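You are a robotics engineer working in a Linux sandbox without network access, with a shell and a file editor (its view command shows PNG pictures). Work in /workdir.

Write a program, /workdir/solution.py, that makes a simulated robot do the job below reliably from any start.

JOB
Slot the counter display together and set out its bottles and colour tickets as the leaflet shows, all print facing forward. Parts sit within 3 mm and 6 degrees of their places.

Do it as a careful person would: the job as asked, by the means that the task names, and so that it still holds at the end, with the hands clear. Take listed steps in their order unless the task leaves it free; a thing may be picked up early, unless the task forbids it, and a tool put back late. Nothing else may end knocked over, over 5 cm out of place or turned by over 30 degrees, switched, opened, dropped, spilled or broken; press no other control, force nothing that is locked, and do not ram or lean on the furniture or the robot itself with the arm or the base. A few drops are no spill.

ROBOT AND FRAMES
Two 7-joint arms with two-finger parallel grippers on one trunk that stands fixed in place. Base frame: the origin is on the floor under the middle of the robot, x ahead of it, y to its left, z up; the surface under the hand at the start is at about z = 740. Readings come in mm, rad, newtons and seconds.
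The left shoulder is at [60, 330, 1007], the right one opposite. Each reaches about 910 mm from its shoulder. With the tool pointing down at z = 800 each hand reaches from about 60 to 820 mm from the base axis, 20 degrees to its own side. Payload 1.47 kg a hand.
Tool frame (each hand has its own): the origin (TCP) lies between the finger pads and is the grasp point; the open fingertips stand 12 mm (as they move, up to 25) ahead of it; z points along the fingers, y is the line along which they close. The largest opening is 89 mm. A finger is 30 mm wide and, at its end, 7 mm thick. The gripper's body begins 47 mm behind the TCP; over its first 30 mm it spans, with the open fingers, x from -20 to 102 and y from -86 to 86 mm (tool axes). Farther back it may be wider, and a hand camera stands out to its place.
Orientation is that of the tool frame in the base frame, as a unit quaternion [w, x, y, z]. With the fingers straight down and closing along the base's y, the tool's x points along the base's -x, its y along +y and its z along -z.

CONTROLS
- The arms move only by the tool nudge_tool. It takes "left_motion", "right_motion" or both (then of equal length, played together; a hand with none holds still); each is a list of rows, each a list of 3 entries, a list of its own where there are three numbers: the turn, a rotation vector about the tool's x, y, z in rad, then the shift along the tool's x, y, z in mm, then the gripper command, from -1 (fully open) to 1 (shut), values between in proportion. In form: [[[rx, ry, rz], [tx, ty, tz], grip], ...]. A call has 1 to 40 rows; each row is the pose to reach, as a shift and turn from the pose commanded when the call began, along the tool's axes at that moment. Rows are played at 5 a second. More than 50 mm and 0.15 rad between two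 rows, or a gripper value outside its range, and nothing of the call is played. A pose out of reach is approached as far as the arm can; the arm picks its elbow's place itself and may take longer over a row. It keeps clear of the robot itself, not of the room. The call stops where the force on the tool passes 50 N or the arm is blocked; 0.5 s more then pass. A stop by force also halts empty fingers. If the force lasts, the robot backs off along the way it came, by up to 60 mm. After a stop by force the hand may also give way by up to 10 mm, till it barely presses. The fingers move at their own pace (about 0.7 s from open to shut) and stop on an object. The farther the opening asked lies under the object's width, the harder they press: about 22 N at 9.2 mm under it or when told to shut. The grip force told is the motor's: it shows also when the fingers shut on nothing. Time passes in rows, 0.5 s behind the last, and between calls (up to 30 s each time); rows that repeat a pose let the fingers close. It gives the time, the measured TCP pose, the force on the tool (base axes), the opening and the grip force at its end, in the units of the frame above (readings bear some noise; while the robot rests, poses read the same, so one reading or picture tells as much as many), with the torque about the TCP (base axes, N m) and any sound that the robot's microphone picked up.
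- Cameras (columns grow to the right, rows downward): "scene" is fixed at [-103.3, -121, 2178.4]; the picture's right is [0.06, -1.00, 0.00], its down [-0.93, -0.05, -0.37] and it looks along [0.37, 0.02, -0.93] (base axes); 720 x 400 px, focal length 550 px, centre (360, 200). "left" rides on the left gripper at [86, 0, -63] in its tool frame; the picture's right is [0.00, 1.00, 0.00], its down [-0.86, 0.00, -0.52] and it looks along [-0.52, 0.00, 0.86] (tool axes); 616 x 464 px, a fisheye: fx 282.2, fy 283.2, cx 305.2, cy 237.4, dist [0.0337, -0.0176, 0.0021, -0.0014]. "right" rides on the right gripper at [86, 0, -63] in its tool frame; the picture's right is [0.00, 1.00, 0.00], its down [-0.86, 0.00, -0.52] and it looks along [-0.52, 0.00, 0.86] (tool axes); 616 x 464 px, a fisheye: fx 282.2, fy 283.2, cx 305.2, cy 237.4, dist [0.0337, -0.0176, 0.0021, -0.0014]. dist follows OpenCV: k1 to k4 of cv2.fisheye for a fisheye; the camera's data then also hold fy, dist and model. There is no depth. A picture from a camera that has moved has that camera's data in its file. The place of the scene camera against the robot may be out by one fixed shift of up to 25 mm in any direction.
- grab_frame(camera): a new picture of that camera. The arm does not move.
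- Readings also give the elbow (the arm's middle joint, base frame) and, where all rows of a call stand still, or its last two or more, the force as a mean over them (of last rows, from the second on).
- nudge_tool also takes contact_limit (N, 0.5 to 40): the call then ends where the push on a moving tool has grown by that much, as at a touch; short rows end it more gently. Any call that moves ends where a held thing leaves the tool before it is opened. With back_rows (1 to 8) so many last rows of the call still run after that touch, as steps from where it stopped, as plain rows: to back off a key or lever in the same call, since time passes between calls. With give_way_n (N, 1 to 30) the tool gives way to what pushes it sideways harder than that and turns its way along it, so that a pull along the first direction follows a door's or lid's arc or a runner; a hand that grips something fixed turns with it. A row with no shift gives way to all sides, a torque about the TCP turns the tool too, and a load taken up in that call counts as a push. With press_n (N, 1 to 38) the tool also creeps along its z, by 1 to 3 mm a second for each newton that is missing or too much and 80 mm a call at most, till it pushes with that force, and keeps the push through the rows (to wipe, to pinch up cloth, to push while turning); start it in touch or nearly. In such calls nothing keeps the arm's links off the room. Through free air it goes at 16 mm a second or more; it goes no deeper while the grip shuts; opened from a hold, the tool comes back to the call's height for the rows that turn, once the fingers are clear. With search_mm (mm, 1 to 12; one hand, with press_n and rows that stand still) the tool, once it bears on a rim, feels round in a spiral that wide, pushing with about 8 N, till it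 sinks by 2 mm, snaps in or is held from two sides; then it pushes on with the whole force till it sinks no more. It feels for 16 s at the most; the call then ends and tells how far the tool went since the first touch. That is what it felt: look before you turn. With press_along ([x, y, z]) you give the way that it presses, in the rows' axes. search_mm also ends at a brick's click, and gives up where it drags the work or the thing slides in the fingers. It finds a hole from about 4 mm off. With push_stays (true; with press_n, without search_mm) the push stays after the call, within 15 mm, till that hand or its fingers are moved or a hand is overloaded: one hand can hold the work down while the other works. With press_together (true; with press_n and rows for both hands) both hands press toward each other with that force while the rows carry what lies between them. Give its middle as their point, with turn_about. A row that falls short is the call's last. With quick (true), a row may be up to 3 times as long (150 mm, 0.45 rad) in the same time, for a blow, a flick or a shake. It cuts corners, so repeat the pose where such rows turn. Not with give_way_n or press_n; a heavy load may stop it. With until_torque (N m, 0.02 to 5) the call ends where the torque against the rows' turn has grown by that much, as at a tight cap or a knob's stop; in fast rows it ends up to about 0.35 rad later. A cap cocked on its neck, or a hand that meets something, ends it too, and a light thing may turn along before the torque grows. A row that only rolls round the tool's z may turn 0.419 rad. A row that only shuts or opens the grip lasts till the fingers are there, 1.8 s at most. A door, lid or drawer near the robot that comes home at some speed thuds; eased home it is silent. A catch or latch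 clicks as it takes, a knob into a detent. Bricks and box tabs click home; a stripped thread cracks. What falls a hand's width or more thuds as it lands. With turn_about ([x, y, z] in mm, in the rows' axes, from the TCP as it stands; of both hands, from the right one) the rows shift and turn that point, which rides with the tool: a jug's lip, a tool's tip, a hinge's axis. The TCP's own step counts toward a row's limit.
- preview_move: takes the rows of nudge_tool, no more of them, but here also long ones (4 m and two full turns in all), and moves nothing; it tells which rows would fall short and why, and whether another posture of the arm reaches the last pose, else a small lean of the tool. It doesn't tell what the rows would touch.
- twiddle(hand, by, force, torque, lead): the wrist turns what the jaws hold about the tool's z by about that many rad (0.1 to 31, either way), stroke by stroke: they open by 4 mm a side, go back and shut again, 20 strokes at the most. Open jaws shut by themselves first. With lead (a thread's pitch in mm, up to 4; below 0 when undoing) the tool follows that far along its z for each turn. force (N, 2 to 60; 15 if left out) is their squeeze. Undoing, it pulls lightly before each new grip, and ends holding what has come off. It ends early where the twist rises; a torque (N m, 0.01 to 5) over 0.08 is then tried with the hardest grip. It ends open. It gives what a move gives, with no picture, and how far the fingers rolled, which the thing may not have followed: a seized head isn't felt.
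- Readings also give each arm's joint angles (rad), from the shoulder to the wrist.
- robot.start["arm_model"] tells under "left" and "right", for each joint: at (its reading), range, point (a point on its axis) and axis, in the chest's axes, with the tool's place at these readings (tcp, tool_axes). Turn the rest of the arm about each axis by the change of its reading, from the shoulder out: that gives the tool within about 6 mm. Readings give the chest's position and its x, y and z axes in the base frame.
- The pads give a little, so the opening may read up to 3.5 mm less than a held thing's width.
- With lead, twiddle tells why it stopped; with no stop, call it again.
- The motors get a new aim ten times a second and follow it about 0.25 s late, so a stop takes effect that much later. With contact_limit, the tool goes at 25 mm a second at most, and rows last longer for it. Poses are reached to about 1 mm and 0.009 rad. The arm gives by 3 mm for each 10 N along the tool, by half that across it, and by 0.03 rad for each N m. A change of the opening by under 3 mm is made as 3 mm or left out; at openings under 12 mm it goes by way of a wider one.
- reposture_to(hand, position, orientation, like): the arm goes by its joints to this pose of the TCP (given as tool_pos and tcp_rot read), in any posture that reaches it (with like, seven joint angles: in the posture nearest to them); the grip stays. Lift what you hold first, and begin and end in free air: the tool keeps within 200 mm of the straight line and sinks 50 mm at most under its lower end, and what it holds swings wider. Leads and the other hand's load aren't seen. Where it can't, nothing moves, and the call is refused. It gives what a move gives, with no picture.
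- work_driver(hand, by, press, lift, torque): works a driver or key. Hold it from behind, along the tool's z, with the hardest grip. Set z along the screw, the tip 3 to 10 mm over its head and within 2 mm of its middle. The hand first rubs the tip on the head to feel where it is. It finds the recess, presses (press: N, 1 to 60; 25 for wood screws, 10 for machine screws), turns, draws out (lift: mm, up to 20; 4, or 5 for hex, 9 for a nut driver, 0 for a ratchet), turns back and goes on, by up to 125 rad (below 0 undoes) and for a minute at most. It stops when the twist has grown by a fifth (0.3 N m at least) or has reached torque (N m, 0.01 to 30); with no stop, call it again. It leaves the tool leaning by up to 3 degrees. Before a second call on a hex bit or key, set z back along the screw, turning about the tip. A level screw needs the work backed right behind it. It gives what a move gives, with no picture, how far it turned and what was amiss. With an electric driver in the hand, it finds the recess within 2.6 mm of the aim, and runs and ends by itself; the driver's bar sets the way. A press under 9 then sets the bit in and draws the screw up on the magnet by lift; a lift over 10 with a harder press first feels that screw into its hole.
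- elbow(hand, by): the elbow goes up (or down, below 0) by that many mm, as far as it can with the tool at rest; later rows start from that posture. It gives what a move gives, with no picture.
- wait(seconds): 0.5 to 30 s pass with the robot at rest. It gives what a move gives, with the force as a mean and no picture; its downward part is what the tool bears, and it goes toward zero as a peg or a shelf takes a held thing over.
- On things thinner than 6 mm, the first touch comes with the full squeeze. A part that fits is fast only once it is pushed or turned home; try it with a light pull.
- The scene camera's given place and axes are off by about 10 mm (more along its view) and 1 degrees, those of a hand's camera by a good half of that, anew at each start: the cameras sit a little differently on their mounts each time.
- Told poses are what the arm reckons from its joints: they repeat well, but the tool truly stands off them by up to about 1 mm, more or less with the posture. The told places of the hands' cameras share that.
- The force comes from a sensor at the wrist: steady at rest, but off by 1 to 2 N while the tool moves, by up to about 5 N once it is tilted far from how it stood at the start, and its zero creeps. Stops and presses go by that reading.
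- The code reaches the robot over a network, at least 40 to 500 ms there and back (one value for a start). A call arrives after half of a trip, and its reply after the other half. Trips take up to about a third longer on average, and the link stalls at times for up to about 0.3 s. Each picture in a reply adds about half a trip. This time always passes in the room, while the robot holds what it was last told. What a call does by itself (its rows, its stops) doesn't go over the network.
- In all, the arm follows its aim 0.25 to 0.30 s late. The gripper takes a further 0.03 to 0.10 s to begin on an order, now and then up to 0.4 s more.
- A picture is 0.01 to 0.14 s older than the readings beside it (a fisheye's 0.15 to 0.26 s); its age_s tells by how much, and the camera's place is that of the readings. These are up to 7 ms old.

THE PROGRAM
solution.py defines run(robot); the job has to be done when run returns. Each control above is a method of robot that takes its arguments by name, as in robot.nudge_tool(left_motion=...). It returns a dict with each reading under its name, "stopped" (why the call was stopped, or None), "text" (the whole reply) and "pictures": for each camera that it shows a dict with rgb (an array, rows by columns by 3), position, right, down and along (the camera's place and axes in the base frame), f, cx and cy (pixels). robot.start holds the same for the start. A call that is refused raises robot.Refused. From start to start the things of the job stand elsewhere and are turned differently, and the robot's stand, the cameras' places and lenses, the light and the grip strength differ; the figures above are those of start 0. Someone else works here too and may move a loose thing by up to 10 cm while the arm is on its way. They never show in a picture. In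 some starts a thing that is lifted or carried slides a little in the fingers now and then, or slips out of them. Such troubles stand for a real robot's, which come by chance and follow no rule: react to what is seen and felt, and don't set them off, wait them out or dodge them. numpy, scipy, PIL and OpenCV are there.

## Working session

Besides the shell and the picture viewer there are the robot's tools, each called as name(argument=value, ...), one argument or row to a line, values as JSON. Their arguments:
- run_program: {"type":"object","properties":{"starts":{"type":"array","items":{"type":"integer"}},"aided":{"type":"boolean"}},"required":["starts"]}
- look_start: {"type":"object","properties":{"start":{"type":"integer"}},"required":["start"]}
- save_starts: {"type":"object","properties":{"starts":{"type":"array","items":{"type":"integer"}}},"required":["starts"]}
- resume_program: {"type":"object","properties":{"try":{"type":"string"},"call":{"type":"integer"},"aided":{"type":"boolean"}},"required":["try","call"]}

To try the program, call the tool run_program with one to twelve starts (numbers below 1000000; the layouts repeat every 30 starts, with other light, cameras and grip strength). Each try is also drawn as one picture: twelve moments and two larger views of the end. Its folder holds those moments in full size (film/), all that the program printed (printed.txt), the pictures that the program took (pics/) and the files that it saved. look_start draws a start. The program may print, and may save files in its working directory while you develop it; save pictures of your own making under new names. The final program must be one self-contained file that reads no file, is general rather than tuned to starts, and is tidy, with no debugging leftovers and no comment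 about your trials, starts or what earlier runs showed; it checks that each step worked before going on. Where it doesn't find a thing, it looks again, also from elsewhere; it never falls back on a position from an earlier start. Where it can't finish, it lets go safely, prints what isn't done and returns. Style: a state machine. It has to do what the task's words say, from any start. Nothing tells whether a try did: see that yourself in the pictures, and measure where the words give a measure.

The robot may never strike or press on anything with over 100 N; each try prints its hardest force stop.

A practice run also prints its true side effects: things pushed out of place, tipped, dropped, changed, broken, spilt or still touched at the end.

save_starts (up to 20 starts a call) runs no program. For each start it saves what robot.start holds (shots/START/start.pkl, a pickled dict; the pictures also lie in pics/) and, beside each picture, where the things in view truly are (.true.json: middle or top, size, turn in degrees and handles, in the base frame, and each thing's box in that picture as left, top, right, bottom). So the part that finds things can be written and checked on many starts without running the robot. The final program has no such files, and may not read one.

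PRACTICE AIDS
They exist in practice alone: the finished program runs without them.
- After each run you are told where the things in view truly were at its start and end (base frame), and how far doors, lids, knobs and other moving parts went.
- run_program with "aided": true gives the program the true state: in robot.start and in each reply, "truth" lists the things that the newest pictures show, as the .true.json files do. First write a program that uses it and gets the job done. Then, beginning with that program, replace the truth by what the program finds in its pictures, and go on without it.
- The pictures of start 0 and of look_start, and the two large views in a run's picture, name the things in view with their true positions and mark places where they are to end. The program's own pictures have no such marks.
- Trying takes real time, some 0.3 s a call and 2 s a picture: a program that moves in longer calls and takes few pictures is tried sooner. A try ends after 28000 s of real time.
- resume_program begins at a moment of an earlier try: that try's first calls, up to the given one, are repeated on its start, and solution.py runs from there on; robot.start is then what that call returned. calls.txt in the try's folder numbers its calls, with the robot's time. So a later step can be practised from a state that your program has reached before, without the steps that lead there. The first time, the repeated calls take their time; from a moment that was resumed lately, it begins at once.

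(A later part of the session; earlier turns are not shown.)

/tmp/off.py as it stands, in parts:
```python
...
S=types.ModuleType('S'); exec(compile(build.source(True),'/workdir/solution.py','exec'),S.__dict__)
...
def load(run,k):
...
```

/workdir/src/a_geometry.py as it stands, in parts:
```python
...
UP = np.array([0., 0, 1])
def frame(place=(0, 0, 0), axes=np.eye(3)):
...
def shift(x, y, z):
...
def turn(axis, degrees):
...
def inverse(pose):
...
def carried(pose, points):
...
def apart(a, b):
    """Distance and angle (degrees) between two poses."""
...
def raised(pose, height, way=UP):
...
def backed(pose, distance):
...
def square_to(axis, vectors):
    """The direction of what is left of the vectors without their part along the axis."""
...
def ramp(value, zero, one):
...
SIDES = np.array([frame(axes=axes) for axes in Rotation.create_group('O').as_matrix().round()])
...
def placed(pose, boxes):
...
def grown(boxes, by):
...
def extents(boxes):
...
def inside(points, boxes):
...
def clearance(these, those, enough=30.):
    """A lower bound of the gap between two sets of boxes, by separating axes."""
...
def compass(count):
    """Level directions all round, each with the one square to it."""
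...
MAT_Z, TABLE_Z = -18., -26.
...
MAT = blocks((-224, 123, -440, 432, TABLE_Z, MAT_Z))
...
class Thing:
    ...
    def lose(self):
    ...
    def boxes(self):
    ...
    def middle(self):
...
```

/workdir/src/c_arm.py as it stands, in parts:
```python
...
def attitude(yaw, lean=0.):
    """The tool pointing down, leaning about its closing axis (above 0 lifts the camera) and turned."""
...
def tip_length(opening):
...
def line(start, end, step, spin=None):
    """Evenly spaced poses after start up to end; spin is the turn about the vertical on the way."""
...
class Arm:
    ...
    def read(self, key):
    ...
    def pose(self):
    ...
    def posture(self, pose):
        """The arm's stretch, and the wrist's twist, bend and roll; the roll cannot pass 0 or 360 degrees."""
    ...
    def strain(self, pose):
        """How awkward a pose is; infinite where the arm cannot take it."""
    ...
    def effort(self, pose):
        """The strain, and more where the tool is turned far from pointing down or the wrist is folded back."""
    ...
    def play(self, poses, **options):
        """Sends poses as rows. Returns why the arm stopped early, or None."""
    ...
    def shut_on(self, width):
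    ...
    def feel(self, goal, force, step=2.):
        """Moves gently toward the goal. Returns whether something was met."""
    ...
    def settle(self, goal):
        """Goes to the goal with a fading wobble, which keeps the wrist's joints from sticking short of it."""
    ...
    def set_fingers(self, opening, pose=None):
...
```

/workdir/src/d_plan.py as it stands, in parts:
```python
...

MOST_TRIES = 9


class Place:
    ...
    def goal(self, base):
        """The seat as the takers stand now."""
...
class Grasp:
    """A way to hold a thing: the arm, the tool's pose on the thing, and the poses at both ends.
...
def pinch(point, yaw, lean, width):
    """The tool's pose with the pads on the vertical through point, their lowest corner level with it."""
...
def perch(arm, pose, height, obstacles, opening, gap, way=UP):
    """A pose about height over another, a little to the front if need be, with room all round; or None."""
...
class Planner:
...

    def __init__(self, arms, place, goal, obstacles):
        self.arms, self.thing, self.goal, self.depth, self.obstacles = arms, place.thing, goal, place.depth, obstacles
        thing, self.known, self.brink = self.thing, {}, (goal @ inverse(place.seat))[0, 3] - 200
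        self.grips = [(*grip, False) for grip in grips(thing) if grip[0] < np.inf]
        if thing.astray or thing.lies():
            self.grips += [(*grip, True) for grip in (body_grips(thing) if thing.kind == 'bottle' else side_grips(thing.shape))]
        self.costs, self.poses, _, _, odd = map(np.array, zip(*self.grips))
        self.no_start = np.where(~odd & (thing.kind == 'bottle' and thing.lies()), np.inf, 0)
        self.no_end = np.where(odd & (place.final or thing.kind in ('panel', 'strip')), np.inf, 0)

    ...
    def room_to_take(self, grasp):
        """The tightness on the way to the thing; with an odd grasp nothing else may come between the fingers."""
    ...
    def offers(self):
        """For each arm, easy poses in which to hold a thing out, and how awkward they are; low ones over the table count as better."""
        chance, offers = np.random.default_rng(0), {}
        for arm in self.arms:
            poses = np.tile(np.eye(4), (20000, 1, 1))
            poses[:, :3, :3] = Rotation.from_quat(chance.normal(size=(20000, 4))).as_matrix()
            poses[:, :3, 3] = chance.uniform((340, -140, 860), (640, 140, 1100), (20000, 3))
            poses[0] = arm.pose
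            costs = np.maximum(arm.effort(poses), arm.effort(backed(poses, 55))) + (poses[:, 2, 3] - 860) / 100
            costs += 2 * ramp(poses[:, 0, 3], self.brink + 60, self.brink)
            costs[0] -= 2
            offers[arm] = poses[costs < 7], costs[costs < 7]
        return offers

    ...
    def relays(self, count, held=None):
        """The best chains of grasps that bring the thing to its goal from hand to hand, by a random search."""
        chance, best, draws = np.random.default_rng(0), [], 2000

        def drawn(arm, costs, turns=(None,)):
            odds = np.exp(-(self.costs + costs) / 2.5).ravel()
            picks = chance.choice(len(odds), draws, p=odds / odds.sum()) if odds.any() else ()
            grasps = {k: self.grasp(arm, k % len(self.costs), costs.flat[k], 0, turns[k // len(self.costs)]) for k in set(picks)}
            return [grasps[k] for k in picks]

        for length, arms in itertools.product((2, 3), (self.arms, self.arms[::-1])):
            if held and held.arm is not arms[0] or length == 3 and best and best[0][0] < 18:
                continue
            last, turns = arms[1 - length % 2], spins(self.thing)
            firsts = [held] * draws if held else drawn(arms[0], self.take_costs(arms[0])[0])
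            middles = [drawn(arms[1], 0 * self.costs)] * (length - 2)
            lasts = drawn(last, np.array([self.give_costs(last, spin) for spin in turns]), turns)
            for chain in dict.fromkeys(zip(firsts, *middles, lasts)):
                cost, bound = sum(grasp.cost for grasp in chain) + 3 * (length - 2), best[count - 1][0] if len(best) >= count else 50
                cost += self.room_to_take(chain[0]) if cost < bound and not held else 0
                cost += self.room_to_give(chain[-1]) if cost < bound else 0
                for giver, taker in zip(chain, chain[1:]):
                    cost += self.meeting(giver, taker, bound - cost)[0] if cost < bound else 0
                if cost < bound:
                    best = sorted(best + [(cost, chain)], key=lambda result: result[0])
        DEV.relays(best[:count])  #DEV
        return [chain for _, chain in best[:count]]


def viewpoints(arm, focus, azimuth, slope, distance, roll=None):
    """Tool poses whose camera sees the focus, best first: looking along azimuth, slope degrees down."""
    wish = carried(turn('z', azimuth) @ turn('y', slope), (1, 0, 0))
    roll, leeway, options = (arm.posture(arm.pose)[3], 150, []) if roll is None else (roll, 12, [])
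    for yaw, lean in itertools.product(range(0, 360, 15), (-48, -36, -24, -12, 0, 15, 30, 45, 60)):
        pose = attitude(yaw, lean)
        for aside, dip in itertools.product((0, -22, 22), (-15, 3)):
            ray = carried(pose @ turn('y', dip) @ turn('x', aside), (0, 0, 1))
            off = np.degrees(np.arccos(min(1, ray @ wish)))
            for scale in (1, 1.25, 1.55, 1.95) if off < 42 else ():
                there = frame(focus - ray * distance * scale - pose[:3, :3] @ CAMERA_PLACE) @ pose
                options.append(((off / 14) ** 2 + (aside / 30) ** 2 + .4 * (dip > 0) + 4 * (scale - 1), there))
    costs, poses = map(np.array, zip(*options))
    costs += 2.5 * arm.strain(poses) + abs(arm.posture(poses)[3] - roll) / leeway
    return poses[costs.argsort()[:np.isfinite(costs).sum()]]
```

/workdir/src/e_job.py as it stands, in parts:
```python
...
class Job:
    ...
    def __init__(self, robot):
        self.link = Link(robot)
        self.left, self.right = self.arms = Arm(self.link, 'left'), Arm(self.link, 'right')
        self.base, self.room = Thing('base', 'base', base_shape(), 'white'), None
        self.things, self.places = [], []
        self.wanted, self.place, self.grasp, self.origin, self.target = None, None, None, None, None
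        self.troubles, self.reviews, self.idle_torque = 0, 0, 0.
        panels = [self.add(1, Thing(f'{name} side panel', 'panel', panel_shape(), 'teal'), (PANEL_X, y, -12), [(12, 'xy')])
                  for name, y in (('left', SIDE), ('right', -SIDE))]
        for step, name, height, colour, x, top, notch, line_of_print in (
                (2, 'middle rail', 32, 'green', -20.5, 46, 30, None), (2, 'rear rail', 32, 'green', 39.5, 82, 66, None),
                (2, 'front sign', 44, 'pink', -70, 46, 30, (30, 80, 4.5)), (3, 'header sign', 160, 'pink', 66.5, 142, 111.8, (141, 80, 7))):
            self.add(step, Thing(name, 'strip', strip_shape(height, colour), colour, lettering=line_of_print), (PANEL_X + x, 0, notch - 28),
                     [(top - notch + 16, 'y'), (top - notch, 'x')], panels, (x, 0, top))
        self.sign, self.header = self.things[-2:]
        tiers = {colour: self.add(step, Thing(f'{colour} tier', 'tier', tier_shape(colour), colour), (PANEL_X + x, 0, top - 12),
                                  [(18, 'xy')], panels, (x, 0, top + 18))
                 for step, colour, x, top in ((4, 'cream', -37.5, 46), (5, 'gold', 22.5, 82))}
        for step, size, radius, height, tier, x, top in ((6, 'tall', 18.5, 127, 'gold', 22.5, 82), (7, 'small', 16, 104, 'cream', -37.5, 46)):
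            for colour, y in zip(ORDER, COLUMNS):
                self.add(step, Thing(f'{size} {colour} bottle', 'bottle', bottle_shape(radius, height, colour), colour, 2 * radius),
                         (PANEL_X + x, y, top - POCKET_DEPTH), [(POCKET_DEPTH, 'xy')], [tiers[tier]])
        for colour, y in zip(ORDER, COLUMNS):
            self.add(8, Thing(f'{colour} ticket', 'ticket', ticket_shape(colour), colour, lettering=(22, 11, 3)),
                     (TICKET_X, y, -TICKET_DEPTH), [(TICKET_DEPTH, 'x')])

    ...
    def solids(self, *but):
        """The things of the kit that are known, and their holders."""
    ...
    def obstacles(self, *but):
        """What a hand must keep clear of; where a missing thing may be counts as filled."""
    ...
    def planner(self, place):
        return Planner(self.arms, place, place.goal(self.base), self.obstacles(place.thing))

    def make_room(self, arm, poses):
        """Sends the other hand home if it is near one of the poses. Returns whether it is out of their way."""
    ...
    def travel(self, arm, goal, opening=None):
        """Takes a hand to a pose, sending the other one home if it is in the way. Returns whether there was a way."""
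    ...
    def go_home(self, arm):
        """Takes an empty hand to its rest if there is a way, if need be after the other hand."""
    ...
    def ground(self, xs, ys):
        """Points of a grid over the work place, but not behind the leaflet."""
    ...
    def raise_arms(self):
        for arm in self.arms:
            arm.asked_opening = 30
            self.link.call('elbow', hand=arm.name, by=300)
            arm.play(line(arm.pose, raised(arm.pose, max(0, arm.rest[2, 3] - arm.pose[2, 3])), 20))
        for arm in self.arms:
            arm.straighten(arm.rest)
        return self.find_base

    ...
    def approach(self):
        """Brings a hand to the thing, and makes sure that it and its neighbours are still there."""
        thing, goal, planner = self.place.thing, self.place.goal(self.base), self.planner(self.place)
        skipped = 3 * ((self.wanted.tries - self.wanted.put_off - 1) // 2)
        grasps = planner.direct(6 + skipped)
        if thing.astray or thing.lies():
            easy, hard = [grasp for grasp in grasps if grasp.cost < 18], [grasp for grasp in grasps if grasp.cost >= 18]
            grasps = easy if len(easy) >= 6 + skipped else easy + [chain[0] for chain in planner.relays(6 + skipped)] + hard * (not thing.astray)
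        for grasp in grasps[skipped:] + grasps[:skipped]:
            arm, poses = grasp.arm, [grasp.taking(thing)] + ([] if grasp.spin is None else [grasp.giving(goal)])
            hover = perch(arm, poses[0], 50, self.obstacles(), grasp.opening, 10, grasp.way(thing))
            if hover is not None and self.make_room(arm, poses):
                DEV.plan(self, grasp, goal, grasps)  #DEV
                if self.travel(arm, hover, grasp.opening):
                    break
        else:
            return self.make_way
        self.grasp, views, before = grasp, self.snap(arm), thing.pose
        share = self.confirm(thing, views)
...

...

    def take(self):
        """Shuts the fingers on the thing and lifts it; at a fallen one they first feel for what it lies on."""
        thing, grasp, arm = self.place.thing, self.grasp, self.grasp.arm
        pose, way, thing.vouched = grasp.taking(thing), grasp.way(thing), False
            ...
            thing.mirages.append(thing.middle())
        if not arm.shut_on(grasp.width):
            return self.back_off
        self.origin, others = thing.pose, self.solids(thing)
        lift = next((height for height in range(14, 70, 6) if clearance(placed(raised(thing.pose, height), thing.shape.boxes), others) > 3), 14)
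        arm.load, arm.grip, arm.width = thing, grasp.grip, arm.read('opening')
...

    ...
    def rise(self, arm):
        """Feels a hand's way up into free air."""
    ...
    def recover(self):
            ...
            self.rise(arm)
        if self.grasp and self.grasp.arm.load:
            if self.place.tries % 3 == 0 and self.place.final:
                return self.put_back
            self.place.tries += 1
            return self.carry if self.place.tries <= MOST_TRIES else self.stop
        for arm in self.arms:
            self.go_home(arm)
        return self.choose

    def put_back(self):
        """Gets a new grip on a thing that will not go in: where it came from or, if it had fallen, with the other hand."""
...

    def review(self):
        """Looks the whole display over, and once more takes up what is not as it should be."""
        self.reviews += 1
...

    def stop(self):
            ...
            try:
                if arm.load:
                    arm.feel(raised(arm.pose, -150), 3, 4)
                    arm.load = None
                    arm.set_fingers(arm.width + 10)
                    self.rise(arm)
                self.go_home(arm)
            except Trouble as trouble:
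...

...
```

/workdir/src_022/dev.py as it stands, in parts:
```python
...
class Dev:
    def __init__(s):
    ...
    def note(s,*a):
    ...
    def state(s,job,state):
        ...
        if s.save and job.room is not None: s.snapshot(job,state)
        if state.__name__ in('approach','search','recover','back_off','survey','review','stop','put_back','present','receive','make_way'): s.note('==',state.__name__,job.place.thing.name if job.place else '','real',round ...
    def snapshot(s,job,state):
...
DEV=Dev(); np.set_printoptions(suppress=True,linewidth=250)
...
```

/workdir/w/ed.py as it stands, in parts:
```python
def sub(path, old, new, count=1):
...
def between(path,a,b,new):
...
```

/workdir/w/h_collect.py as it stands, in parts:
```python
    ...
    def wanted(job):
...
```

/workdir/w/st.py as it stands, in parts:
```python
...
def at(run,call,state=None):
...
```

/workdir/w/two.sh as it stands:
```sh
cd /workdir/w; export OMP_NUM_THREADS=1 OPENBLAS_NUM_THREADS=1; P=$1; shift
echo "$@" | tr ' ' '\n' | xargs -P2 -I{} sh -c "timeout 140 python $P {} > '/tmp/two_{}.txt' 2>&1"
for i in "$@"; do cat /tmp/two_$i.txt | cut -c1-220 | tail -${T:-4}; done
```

View /workdir/w/a.png

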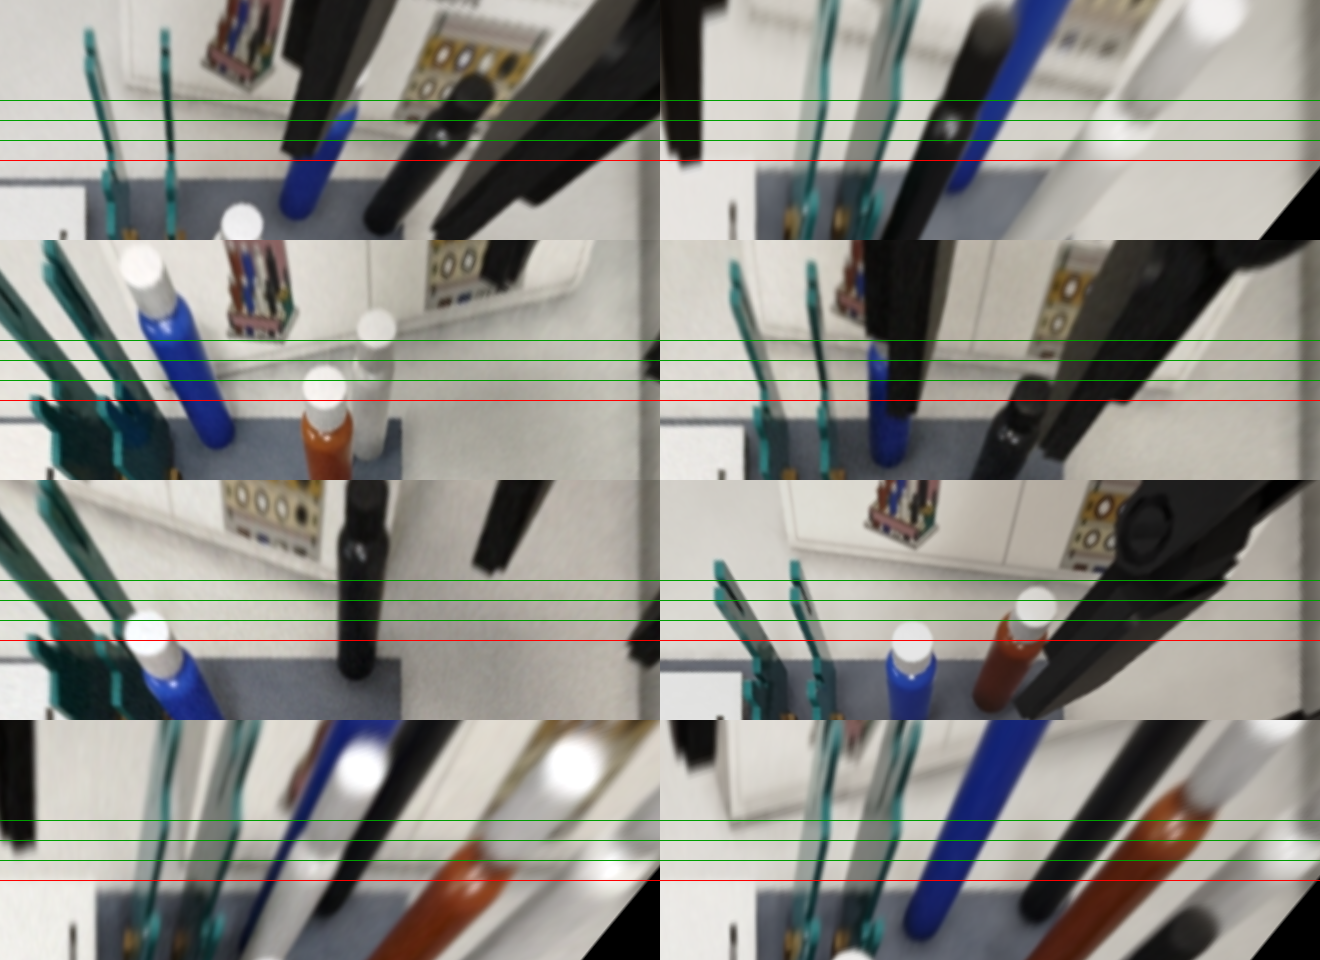

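```bash
cd /workdir; for d in runs/01[89]*start* runs/02[0-2]*start*; do grep -A14 "header sign left the fingers" $d/log.txt 2>/dev/null | grep -m1 "found header" | cut -c1-150 | sed "s/^/$(basename $d) /"; grep "drop header" $d/log.txt | cut -c1-100; done; grep -n "header" runs/021_start122/log.txt | tail -22 | cut -c1-150; cat src/resume.py; cat w/mk.sh
```

```text
 529 #271 NOTE harness drop header sign 8 10 [466. 236. 975.]
 542 #244 NOTE harness drop header sign 9 11 [563. 436. 977.]
021_start122  876 #458 found header sign [-0.86] [-45.1 311.9  -5.2] r[ 0.7 87.  -1.1] err [ 0.2  0.6 -0.2] tilt 86
 804 #419 NOTE harness drop header sign 6 20 [-32. 291. 101.]
022_start125  481 #242 found header sign [0.34, 0.06] None
204:1132 #574 print header sign [None, 1]
205:1132 #574 print header sign [5, None]
206:1132 #574 print header sign [11, None]
207:1132 #574 found header sign [0.18, -0.88] [-45.4 311.3  -5.8] r[ 0.8 86.7 -0.9] err [-0.   0.1 -0.4] tilt 86
208:1156 #583 print header sign [23, None]
209:1156 #583 print header sign [None, 1]
210:1156 #583 print header sign [18, None]
211:1156 #583 print header sign [4, None]
213:1156 #583 == approach header sign real 2041
215:1156 #583 == make_way header sign real 2042
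216:1156 #583 NOTE no grasp header sign
217:1156 #583 == search header sign real 2042
218:1177 #593 print header sign [22, None]
219:1177 #593 print header sign [None, 21]
220:1177 #593 print header sign [None, 1]
221:1177 #593 print header sign [None, 1]
222:1177 #593 found header sign [0.16, -0.87] [-45.3 311.2  -5.8] r[ 0.8 86.7 -0.9] err [ 0.   0.  -0.5] tilt 86
223:1201 #603 print header sign [23, None]
224:1201 #603 print header sign [23, None]
225:1201 #603 print header sign [None, 1]
226:1201 #603 print header sign [4, None]
246:1336 #676 END ['header sign', 'tall amber bottle', 'tall blue bottle', 'tall white bottle', 'tall black bottle', 'small amber bottle', 'small blue
"""python src/resume.py RUNDIR [CALL [extra.py]] : list states, or write a solution that resumes at that call"""
import sys,pickle,zlib,base64,os
sys.path.insert(0,os.path.dirname(__file__)); import build
def states(run):
    out=[]
    with open(run+'/states.pkl','rb') as f:
        while True:
            try: out.append(pickle.load(f))
            except EOFError: return out
if __name__=='__main__':
    S=states(sys.argv[1])
    if len(sys.argv)==2:
        print(' '.join(f"{d['calls']}:{d['state']}"+(f"[{d['place'] if isinstance(d['place'],int) else 'tmp'}]" if d['state']=='approach' else '') for d in S)); sys.exit()
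    d=[d for d in S if d['calls']==int(sys.argv[2])][0]; print(d['state'])
    d['arm_model']=pickle.load(open('/workdir/shots/0/start.pkl','rb'))['arm_model']
    s=build.source(True)+f"RESUME={base64.b64encode(zlib.compress(pickle.dumps(d)))!r}\ndef run(robot):\n    job,first=resumed(robot); job.run(first)\n"
    if len(sys.argv)>3: s+=open(sys.argv[3]).read()
    open('/workdir/solution.py','w').write(s)
cd /workdir; python src/build.py; cat w/h_live.py w/$1 >> solution.py; python -m py_compile solution.py && echo built
```

```bash
cd /workdir/w; cat > e7.py <<'E'
from ed import *
sub('d','MOST_TRIES = 9\n','MOST_TRIES, SCOOP_SLANT, SCOOP_BITE, SCOOP_DEEPER = 9, 40, 5., 24.\n')
sub('d','''        thing, self.known, self.brink = self.thing, {}, (goal @ inverse(place.seat))[0, 3] - 200
''','''        thing, self.known, self.room = self.thing, {}, room
''')
sub('d','def __init__(self, arms, place, goal, obstacles):','def __init__(self, arms, place, goal, obstacles, room):')
sub('e','place.goal(self.base), self.obstacles(place.thing))','place.goal(self.base), self.obstacles(place.thing), self.room)')
sub('d','costs += 2 * ramp(poses[:, 0, 3], self.brink + 60, self.brink)','costs += 2 * ramp(poses[:, 0, 3] - self.room[0, 3], -140, -200)')
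sub('d','''        return [chain for _, chain in best[:count]]

''','''        return [chain for _, chain in best[:count]]

    def scoops(self, pose):
        """Ways to get a finger under an edge of a plate at a pose, and to swing it up about the opposite edge; best first.

        Each is the grasp that the plate then stands ready for, and the tool's poses on the way there.
        """
        shape, found = self.thing.shape, []
        for arm, side, aside in itertools.product(self.arms, SIDES[abs(SIDES[:, shape.half.argmin(), 1]) > .5], (0, -25, 25)):
            _, thick, deep = abs(shape.half @ side[:3, :3])
            edge = shift(0, 0, shape.height / 2) @ side @ shift(aside, 0, -deep)
            up, slope = np.sign((pose @ edge)[2, 1]), np.degrees(np.arcsin(-(pose @ edge)[2, 2]))
            hinge = pose @ edge @ shift(0, -up * thick, 2 * deep)

            def swung(angle):
                slant = max(SCOOP_SLANT - angle, 0)
                corner = hinge @ turn('x', up * (angle - slope)) @ shift(0, 0, -2 * deep) @ turn('x', up * slant)
                return corner @ shift(0, up * (thick + slant / 7), SCOOP_BITE - tip_length(2 * thick))

            if abs(slope) < SCOOP_SLANT and arm.gap(swung(slope), self.obstacles, 16) > -1.5:
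                poses = np.array([swung(angle) for angle in np.linspace(slope, 85, 18)])
                cost = arm.effort(np.array([raised(poses[0], 40), *poses])).max() + deep / 40 + abs(aside) / 15
                if cost < 25 and all(arm.gap(there, self.obstacles, 16) > 3 for there in poses[1:]):
                    grip = edge @ shift(0, 0, SCOOP_BITE + SCOOP_DEEPER - tip_length(2 * thick))
                    found.append((Grasp(arm, cost, grip, 2 * thick, 16, True), list(poses)))
        return sorted(found, key=lambda way: way[0].cost)

    def drags(self):
        """Yields ways to press on a flat-lying thing and draw it to where it is easier to take: arm, opening, first and last pose."""
        thing, shape, opening = self.thing, self.thing.shape, max(14, .55 * self.thing.diameter)
        standing = self.obstacles[(self.obstacles[:, 0] + extents(self.obstacles))[:, 2] > self.room[2, 3] + MAT_Z + 4]
        top = (thing.boxes()[:, 0] + extents(thing.boxes()))[:, 2].max()

        def gap(step):
            return clearance(placed(frame(step) @ thing.pose, shape.boxes), standing, 45)

        def ease(step):
            return 45 * bool(self.scoops(frame(step) @ thing.pose)) if np.median(shape.half) > 75 else gap(step)

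        steps, least, needed = [], min(gap(0 * UP), 0) - 1, ease(0 * UP) + 12
        for way, _ in compass(36) if top - thing.middle()[2] < shape.half.min() + 12 else ():
            for far in itertools.takewhile(lambda far: gap(way * far) > least, range(10, 260, 10)):
                end = carried(inverse(self.room), thing.middle() + way * far) * (1, 1, 0)
                if far % 20 == 0 and inside(end[None], grown(MAT, (-30, -30, 50)))[0] and ease(way * far) >= needed:
                    steps.append((far / 12 - ease(way * far), way * far))
        yaws = np.degrees(np.arctan2(thing.pose[1, 2], thing.pose[0, 2])) + np.arange(0, 360, 180 if thing.diameter else 30)
        for _, step in sorted(steps, key=lambda step: step[0])[:40]:
            for lean, yaw, arm in itertools.product((0, 20, -20), yaws, self.arms):
                press = pinch(thing.middle() + UP * .8 * shape.half.min(), yaw, lean, opening)
                poses = [frame(step * share) @ press for share in np.linspace(0, 1, 9)]
                if arm.strain(np.array(poses)).max() < 4 and all(arm.gap(pose, standing, opening) > 3 for pose in poses):
                    yield arm, opening, press, poses[-1]

''')
sub('e','''        for grasp in grasps[skipped:] + grasps[:skipped]:
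''','''            if not grasps and thing.kind == 'strip' and planner.scoops(thing.pose):
                return self.scoop
            if all(planner.room_to_take(grasp) > 10 for grasp in grasps) and self.wanted.tries % 3 and any(planner.drags()):
                return self.drag
        for grasp in grasps[skipped:] + grasps[:skipped]:
''')
sub('e','''    def take(self):
        """Shuts the fingers on the thing and lifts it; at a fallen one they first feel for what it lies on."""
''','''    def drag(self):
        """Draws a thing out of a tight spot with the fingertips, and leaves it to be looked at afresh."""
        for arm, opening, first, last in itertools.islice(self.planner(self.place).drags(), 6):
            hover = perch(arm, first, 50, self.obstacles(), opening, 10)
            if hover is not None and self.make_room(arm, [first, last]) and self.travel(arm, hover, opening):
                break
        else:
            return self.make_way
        self.grasp, thing = Grasp(arm, 0, None, 0, opening, True), self.place.thing
        if not arm.feel(raised(first, 12), 3, 4) and arm.feel(raised(first, -6), 3, 1.5):
            here = arm.aim
            arm.play(line(here, frame((last - first)[:3, 3]) @ here, 5), press_n=5, press_along=(-UP @ here[:3, :3]).tolist())
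            thing.pose = frame((arm.pose - here)[:3, 3]) @ thing.pose
        arm.feel(raised(arm.aim, 20), 10, 4)
        return self.back_off

    def scoop(self):
        """Takes a flat plate that is too wide for the fingers: they swing it up by an edge, and stand it down for a deeper hold."""
        thing = self.place.thing
        for self.grasp, (first, *arc) in self.planner(self.place).scoops(thing.pose)[:6]:
            arm, way = self.grasp.arm, square_to(UP, first[:3, 2])
            if self.make_room(arm, arc) and self.travel(arm, raised(raised(first, -12, way), 40), self.grasp.opening):
                break
        else:
            return self.make_way
        arm.settle(raised(raised(first, -12, way), 16))
        arm.feel(raised(raised(first, -12, way), -5), 3, 1.5)
        height = (arm.pose - first)[2, 3] + .4
        DEV.note('floor', height)  #DEV
        if height > 2.5:
            return self.back_off
        arm.feel(raised(raised(first, 1.5 - height / np.tan(np.radians(SCOOP_SLANT)), way), height), 5, 1.5)
        arm.set_fingers(0)
        DEV.note('closed', arm.read('opening'), arm.read('wrist_force'))  #DEV
        if arm.read('opening') < 2 or arm.play(arc, contact_limit=12) or not arm.shut_on(self.grasp.width):
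            return self.back_off
        arm.feel(raised(arc[-1], -25), 2.5, 1.5)
        DEV.note('stood', (arm.pose - arc[-1])[2, 3], arm.read('opening'))  #DEV
        arm.set_fingers(13)
        arm.feel(backed(arm.aim, -SCOOP_DEEPER), 4, 3)
        thing.pose = arm.pose @ inverse(self.grasp.grip)
        arm.set_fingers(0)
        return self.lift

    def take(self):
        """Shuts the fingers on the thing; at a fallen one they first feel for what it lies on."""
''')
between('e','''        if not arm.shut_on(grasp.width):
            return self.back_off''','''        lift = next(''','''        return self.lift

    def lift(self):
        thing, grasp, arm = self.place.thing, self.grasp, self.grasp.arm
        if not arm.shut_on(grasp.width):
            return self.back_off
        self.origin, self.fumbles, pose, others = thing.pose, 0, arm.aim, self.solids(thing)
''')
sub('e','self.troubles, self.reviews, self.idle_torque = 0, 0, 0.','self.troubles, self.fumbles, self.reviews, self.idle_torque = 0, 0, 0, 0.')
between('e','''        if self.grasp and self.grasp.arm.load:
''','''        for arm in self.arms:
            self.go_home(arm)
        return self.choose
''','''        if self.grasp and self.grasp.arm.load:
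            self.fumbles += 1
            if self.fumbles > 6:
                return self.set_down
            if self.place.tries % 3 == 0 and (self.place.final or self.place.thing.astray) and self.grasp.spin is not None:
                self.place.tries += not self.place.final
                return self.put_back
            self.place.tries += 1
            return self.carry
''')
sub('e','''    def review(self):
''','''    def lay_down(self, arm):
        """Lets go of a load on a free spot of the mat or, if there is no way to one, on whatever is under it."""
        thing, others = arm.load, self.solids(arm.load)
        spots = self.ground(np.arange(-150, 100, 40), np.arange(-380, 381, 40))
        poses = [frame(carried(self.room, spot)) @ attitude(yaw) for spot in spots for yaw in range(0, 360, 45)]
        loads = [placed(pose @ inverse(arm.grip), thing.shape.boxes) for pose in poses]
        poses = [raised(pose, pose[2, 3] + 30 - (load[:, 0] - extents(load))[:, 2].min()) for pose, load in zip(poses, loads)]
        poses = [(arm.strain(pose) - arm.gap(raised(pose, -30), others) + apart(pose, arm.pose)[0] / 100, pose) for pose in poses if arm.strain(pose) < 5]
        arm.sag = 0
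        any(self.travel(arm, pose) for _, pose in sorted(poses, key=lambda option: option[0])[:6])
        arm.feel(raised(arm.aim, -150), 3, 3)
        arm.load = None
        thing.lose()
        arm.set_fingers(arm.width + 10)
        self.rise(arm)

    def set_down(self):
        """Starts afresh with a thing that cannot be placed as it is held."""
        self.lay_down(self.grasp.arm)
        return self.choose

    def review(self):
''')
sub('e','''                    arm.feel(raised(arm.pose, -150), 3, 4)
                    arm.load = None
                    arm.set_fingers(arm.width + 10)
                    self.rise(arm)
''','''                    self.lay_down(arm)
''')
E
python e7.py; sed -i "s/'present','receive','make_way')/'present','receive','make_way','scoop','drag','set_down')/" ../src/dev.py
cat > t12.py <<'E'
from st import *
import time
for run,call in (a.split(':') for a in sys.argv[1:]):
    J=at(run,int(call),'approach'); t=J.place.thing; t0=time.time(); R=S.inverse(J.room)
    print(t.name,(R@t.pose)[:3,3],t.astray,J.wanted.tries,J.wanted.put_off)
    P=J.planner(J.place)
    if t.kind=='strip':
        for g,ps in P.scoops(t.pose)[:4]: print('scoop',round(g.cost,1),g.arm.name,g.grip[:3,3].round(),(R@ps[0])[:3,3],ps[0][:3,2],g.arm.gap(ps[0],P.obstacles,16))
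    for arm,o,a,b in S.itertools.islice(P.drags(),2): print('drag',arm.name,o,(R@a)[:3,3],(R@b)[:3,3],a[:3,2])
    print(round(time.time()-t0),'s')
E
grep "approach tall black" ../runs/022_start132/log.txt | head -3; grep "approach header" ../runs/021_start122/log.txt; T=8 bash two.sh t12.py 022_128:1181 022_134:812 022_128:1253 021_122:480
```

```text
1035 #620 == approach tall black bottle real 2429
1107 #656 == approach tall black bottle real 2595
1107 #656 == approach tall black bottle real 2621
 524 #256 == approach header sign real 1111
 783 #408 == approach header sign real 1592
 902 #467 == approach header sign real 1713
 902 #467 == approach header sign real 1714
 948 #486 == approach header sign real 1764
 994 #505 == approach header sign real 1816
1106 #562 == approach header sign real 1975
1156 #583 == approach header sign real 2041
small white bottle [-127.3  -60.3   -2.2] False 3 0
drag left 17.6 [-134.1  -11.9   34.6] [-133.7 -231.9   34.3] [ 0.  0. -1.]
drag right 17.6 [-134.1  -11.9   34.6] [-133.7 -231.9   34.3] [ 0.  0. -1.]
0 s
small blue bottle [-135.7 -144.    -2.2] False 2 0
drag left 17.6 [-122.8  -96.8   34.7] [-170.7 -228.3   34.7] [ 0.  0. -1.]
drag right 17.6 [-122.8  -96.8   34.7] [-170.7 -228.3   34.7] [ 0.  0. -1.]
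0 s
small white bottle [-136.2  -59.8   -2.3] False 5 0
drag left 17.6 [-138.7  -11.    34.5] [-139.1  229.    34.9] [ 0.  0. -1.]
drag left 17.6 [-138.7  -11.    34.5] [-139.1  229.    34.9] [ 0.  0. -1.]
0 s
Traceback (most recent call last):
  File "/workdir/w/t12.py", line 4, in <module>
    J=at(run,int(call),'approach'); t=J.place.thing; t0=time.time(); R=S.inverse(J.room)
  File "/workdir/w/st.py", line 6, in at
    st=[s for s in resume.states(rd(run)) if s['calls']==call and (state is None or s['state']==state)][0]
       ~~~~~~~~~~~~~~~~~~~~~~~~~~~~~~~~~~~~~~~~~~~~~~~~~~~~~~~~~~~~~~~~~~~~~~~~~~~~~~~~~~~~~~~~~~~~~~~~^^^
IndexError: list index out of range
```

```bash
cd /workdir/w; T=8 bash two.sh t12.py 021_122:467 022_132:620; cat sim2.py | head -60
```

```text
header sign [-45.2 311.4  -5.5] True 2 0
drag left 14 [ 35.  309.8  25.7] [ 22.2 325.1  25.7] [ 0.  0. -1.]
drag left 14 [ 35.  309.8  25.7] [ 22.2 325.1  25.7] [ 0.  0. -1.]
18 s
tall black bottle [ 104.8 -354.1  -19.5] False 1 0
0 s
"""python sim2.py [v] cNN (dump case) | rNN[:name] (random fall)"""
from sim import *
import fall
def random_fall(J,seed,name):
    rng=np.random.default_rng(seed); t=J.things[rng.integers(18)] if not name else rng.choice([t for t in J.things if name in t.name])
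    home=t.middle()
    for p in J.places[:J.things.index(t)]: p.thing.pose=p.goal(J.base); p.thing.done=True; p.tries=1
    if t is J.sign: J.header.pose=J.room@S.STRIP_HOLDERS[0]
    goal=J.place_of(t).goal(J.base)[:3,3]; t.pose=None
    rests={'panel':[S.turn('x',90),S.turn('x',-90)],'strip':[S.turn('y',90),S.turn('y',-90)],'tier':[S.turn('y',180),S.turn('y',90),S.turn('y',180)],'bottle':[S.turn('y',90)],
           'ticket':[S.turn('y',90),S.turn('y',-90),S.turn('x',90),S.turn('x',-90),S.turn('x',180)]}[t.kind]
    for _ in range(3000):
        s=rng.uniform(); c=home*s+goal*(1-s)+rng.normal(0,45,3); yaw=rng.uniform(0,360) if t.kind in('bottle','ticket') else rng.normal(0,20)
        P=S.frame(c)@S.turn('z',yaw)@rests[rng.integers(len(rests))]@S.frame(-t.shape.middle); b=S.placed(P,t.shape.boxes)
        loc=S.carried(S.inverse(J.room),c); fl=J.floored(loc[None])[0,2]+J.room[2,3]
        P=S.raised(P,fl-((b[:,0,2]-S.extents(b)[:,2]).min() if t.kind!='bottle' else c[2]-t.diameter/2)+.01)
        if loc[0]>-230 and S.clearance(S.placed(P,S.grown(t.shape.boxes,-1.5)),J.obstacles() if 0 else S.joined(J.solids(t),S.placed(J.room,S.joined(S.MAT,S.LEAFLET))))>0: t.pose=P; return t
    return None
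def case(arg,verbose):
    n,_,name=arg[1:].partition(':'); n=int(n); rob=Sim(n%30); J=SJ(rob); rob.J=J; D=S.DEV; log=[]
    if arg[0]=='c':
        run,k=fall.cases()[n]; d=pickle.load(open(glob.glob(rd(run)+f'/f{k:03d}_*.pkl')[0],'rb'))
        for t in [J.base,*J.things]: t.pose=d['poses'][t.name]
        J.room=J.base.pose; t=[t for t in J.things if t.name==d['things'][0]][0]; t.pose,t.astray=pickle.load(open(f'/tmp/v2_{n}.pkl','rb'))
        if not t.astray: return
        for p in J.places[:J.things.index(t)]: p.thing.pose=p.goal(J.base); p.thing.done=True; p.tries=1
        for o in J.things:
            if o.pose is None: o.given_up=True
    else:
        J.room,P=true_poses(J,n%30); J.base.pose=J.room
        for t in J.things: t.pose=P[t.name]
        t=random_fall(J,n,name)
        if t is None: print(arg,'no place'); return
        t.astray=True
    J.truth=(J.room,{}); where=D.where(J,t); verbose and print(J.room[:3,3],t.name,where,S.carried(S.inverse(J.room),t.middle()),flush=True); J.place_of(t).tries=1; t.vouched=True
    for n_ in('call','views','fitted','lowered','calibrated','found','finish','dump'): setattr(D,n_,lambda *a,**k:None)
    steps=[]
    def state(job,st):
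        rob.state=st.__name__; steps.append(rob.state)
        if t.done or t.given_up or len(steps)>70: raise StopIteration
    def note(*a):
        if verbose or a[0] in('TROUBLE','NOTE back off','NOTE no relay'):
            l=' '.join(str(x) for x in a).replace('np.float64','')
            if l not in log or verbose: log.append(l); print('    ',l,f'[{rob.state}]',flush=True)
    D.state=state; D.note=note; S.print=lambda *a:None; t0=time.time(); rob.state=''
    for arm in J.arms: arm.asked_opening=30; arm.straighten(arm.rest)
    rob.worst={}
    try: J.run(J.choose)
    except StopIteration: pass
    print(arg,'OK ' if t.done else 'FAIL',t.name,J.room[:2,3].round(),where,'takes',steps.count('take'),'handovers',steps.count('receive'),'troubles',J.troubles,'cpu',round(time.time()-t0),{k:(v[0],v[1][0],v[3]) for k,v in rob.worst.items() if v[0]<8},flush=True)
if __name__=='__main__':
    for a in sys.argv[1:]:
        if a!='v': case(a,'v' in sys.argv)
```

```bash
cd /workdir/w; cat > t13.py <<'E'
from st import *
J=at('021_122',467,'approach'); t=J.place.thing; R=S.inverse(J.room); P=J.planner(J.place); arm=J.left; print(J.room[:3,3])
gap=arm.gap
def g(pose,obs,o=None,some=slice(None)):
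    v=gap(pose,obs,o)
    if v>-6:
        B=arm.boxes(pose,o); pr=sorted((S.clearance(B[i:i+1],obs[j:j+1]),i,j) for i in range(len(B)) for j in range(len(obs)))[:2]
        if v<5: print((R@pose)[:3,3],pose[:3,2],pose[:3,0],round(float(arm.effort(pose)),1),np.array(arm.posture(pose)),[(round(a,1),i,S.carried(R,obs[j,0]).round()) for a,i,j in pr])
    return v
arm.gap=g; print(len(P.scoops(t.pose)))
E
python t13.py | cut -c1-230 | head -30
```

```text
[682.4  -4.6 766.2]
[ 11.6 444.4  13.8] [ 0.  -0.8 -0.6] [-1.   0.  -0.1] 2.8 [630.3  44.6  88.1 319.5] [(4.5, 1, array([-50.,  -4., -22.])), (11.4, 1, array([102.,   1., -41.]))]
[-54.9 311.7  11.3] [ 0.8 -0.  -0.6] [ 0.  1. -0.] inf [428.  177.7  18.   88.6] [(-4.0, 2, array([-85., 290., -12.])), (1.7, 0, array([-50.,  -4., -22.]))]
[-55.4 286.7  11.4] [ 0.8 -0.  -0.6] [ 0.  1. -0.] inf [428.5 171.4  18.1  84.1] [(-4.3, 2, array([-85., 290., -12.])), (1.8, 0, array([-50.,  -4., -22.]))]
[-54.4 336.7  11.3] [ 0.8 -0.  -0.6] [ 0.  1. -0.] inf [428.  176.   18.1  93.1] [(-3.7, 2, array([-85., 290., -12.])), (1.4, 8, array([-85., 290., -12.]))]
[-54.9 311.7  11.3] [ 0.8 -0.  -0.6] [-0. -1.  0.] inf [428.  177.7  18.  268.6] [(-4.0, 3, array([-85., 290., -12.])), (1.7, 1, array([-50.,  -4., -22.]))]
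[-54.4 336.7  11.3] [ 0.8 -0.  -0.6] [-0. -1.  0.] inf [428.  176.   18.1 273.1] [(-3.7, 3, array([-85., 290., -12.])), (1.4, 9, array([-85., 290., -12.]))]
[-55.4 286.7  11.4] [ 0.8 -0.  -0.6] [-0. -1.  0.] inf [428.5 171.4  18.1 264.1] [(-4.3, 3, array([-85., 290., -12.])), (1.8, 1, array([-50.,  -4., -22.]))]
0
```

```bash
cd /workdir/w; cat > t13.py <<'E'
from st import *
J=at('021_122',467,'approach'); t=J.place.thing; R=S.inverse(J.room); P=J.planner(J.place); print(J.room[:3,3])
for arm in J.arms:
  def mk(arm):
    eff=arm.effort
    def e(poses):
        v=eff(poses); print(arm.name,(R@poses[1])[:3,3],poses[1][:3,2],poses[1][:3,0],v[::3],np.array(arm.posture(poses[[1,9,18]])).T.round().ravel()); return v
    arm.effort=e
  mk(arm)
print(len(P.scoops(t.pose)))
E
python t13.py | cut -c1-250 | head -30
```

```text
[682.4  -4.6 766.2]
left [ 36.5 443.8  15.2] [ 0.  -0.8 -0.6] [-1.   0.  -0.1] [inf inf 4.7 3.3 2.3 inf inf] [650.  45.  97. 328. 628.  46.  94. 331. 620.   5.  83.   8.]
left [ 11.6 444.4  13.8] [ 0.  -0.8 -0.6] [-1.   0.  -0.1] [2.6 2.2 1.7 1.8 1.8 inf inf] [630.  45.  88. 320. 607.  46.  91. 327. 597.   5.  78.   8.]
left [125.  308.   19.7] [-0.8  0.  -0.6] [-0. -1.  0.] [inf inf inf inf inf inf  0.] [888.   1. 127.  91. 850.   1. 132.  91. 568.   0.  75.  91.]
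left [124.5 283.   19.8] [-0.8  0.  -0.6] [-0. -1.  0.] [inf inf inf inf inf inf  0.] [889.   2. 127.  92. 851.   2. 132.  93. 569.   1.  75.  93.]
right [ 36.5 443.8  15.2] [ 0.  -0.8 -0.6] [-1.   0.  -0.1] [inf inf inf inf inf inf inf] [1103.   30.  117.  305. 1060.   33.  124.  310.  808.    6.   98.  318.]
right [ 11.6 444.4  13.8] [ 0.  -0.8 -0.6] [-1.   0.  -0.1] [inf inf inf inf inf inf inf] [1090.   29.  118.  304. 1046.   32.  124.  309.  791.    6.   98.  317.]
right [125.  308.   19.7] [-0.8  0.  -0.6] [-0. -1.  0.] [inf inf inf inf inf inf inf] [1071.   29.  118.   52. 1038.   30.  120.   48.  829.    4.   93.   43.]
right [124.5 283.   19.8] [-0.8  0.  -0.6] [-0. -1.  0.] [inf inf inf inf inf inf inf] [1057.   28.  118.   53. 1024.   29.  121.   49.  811.    3.   94.   44.]
0
```

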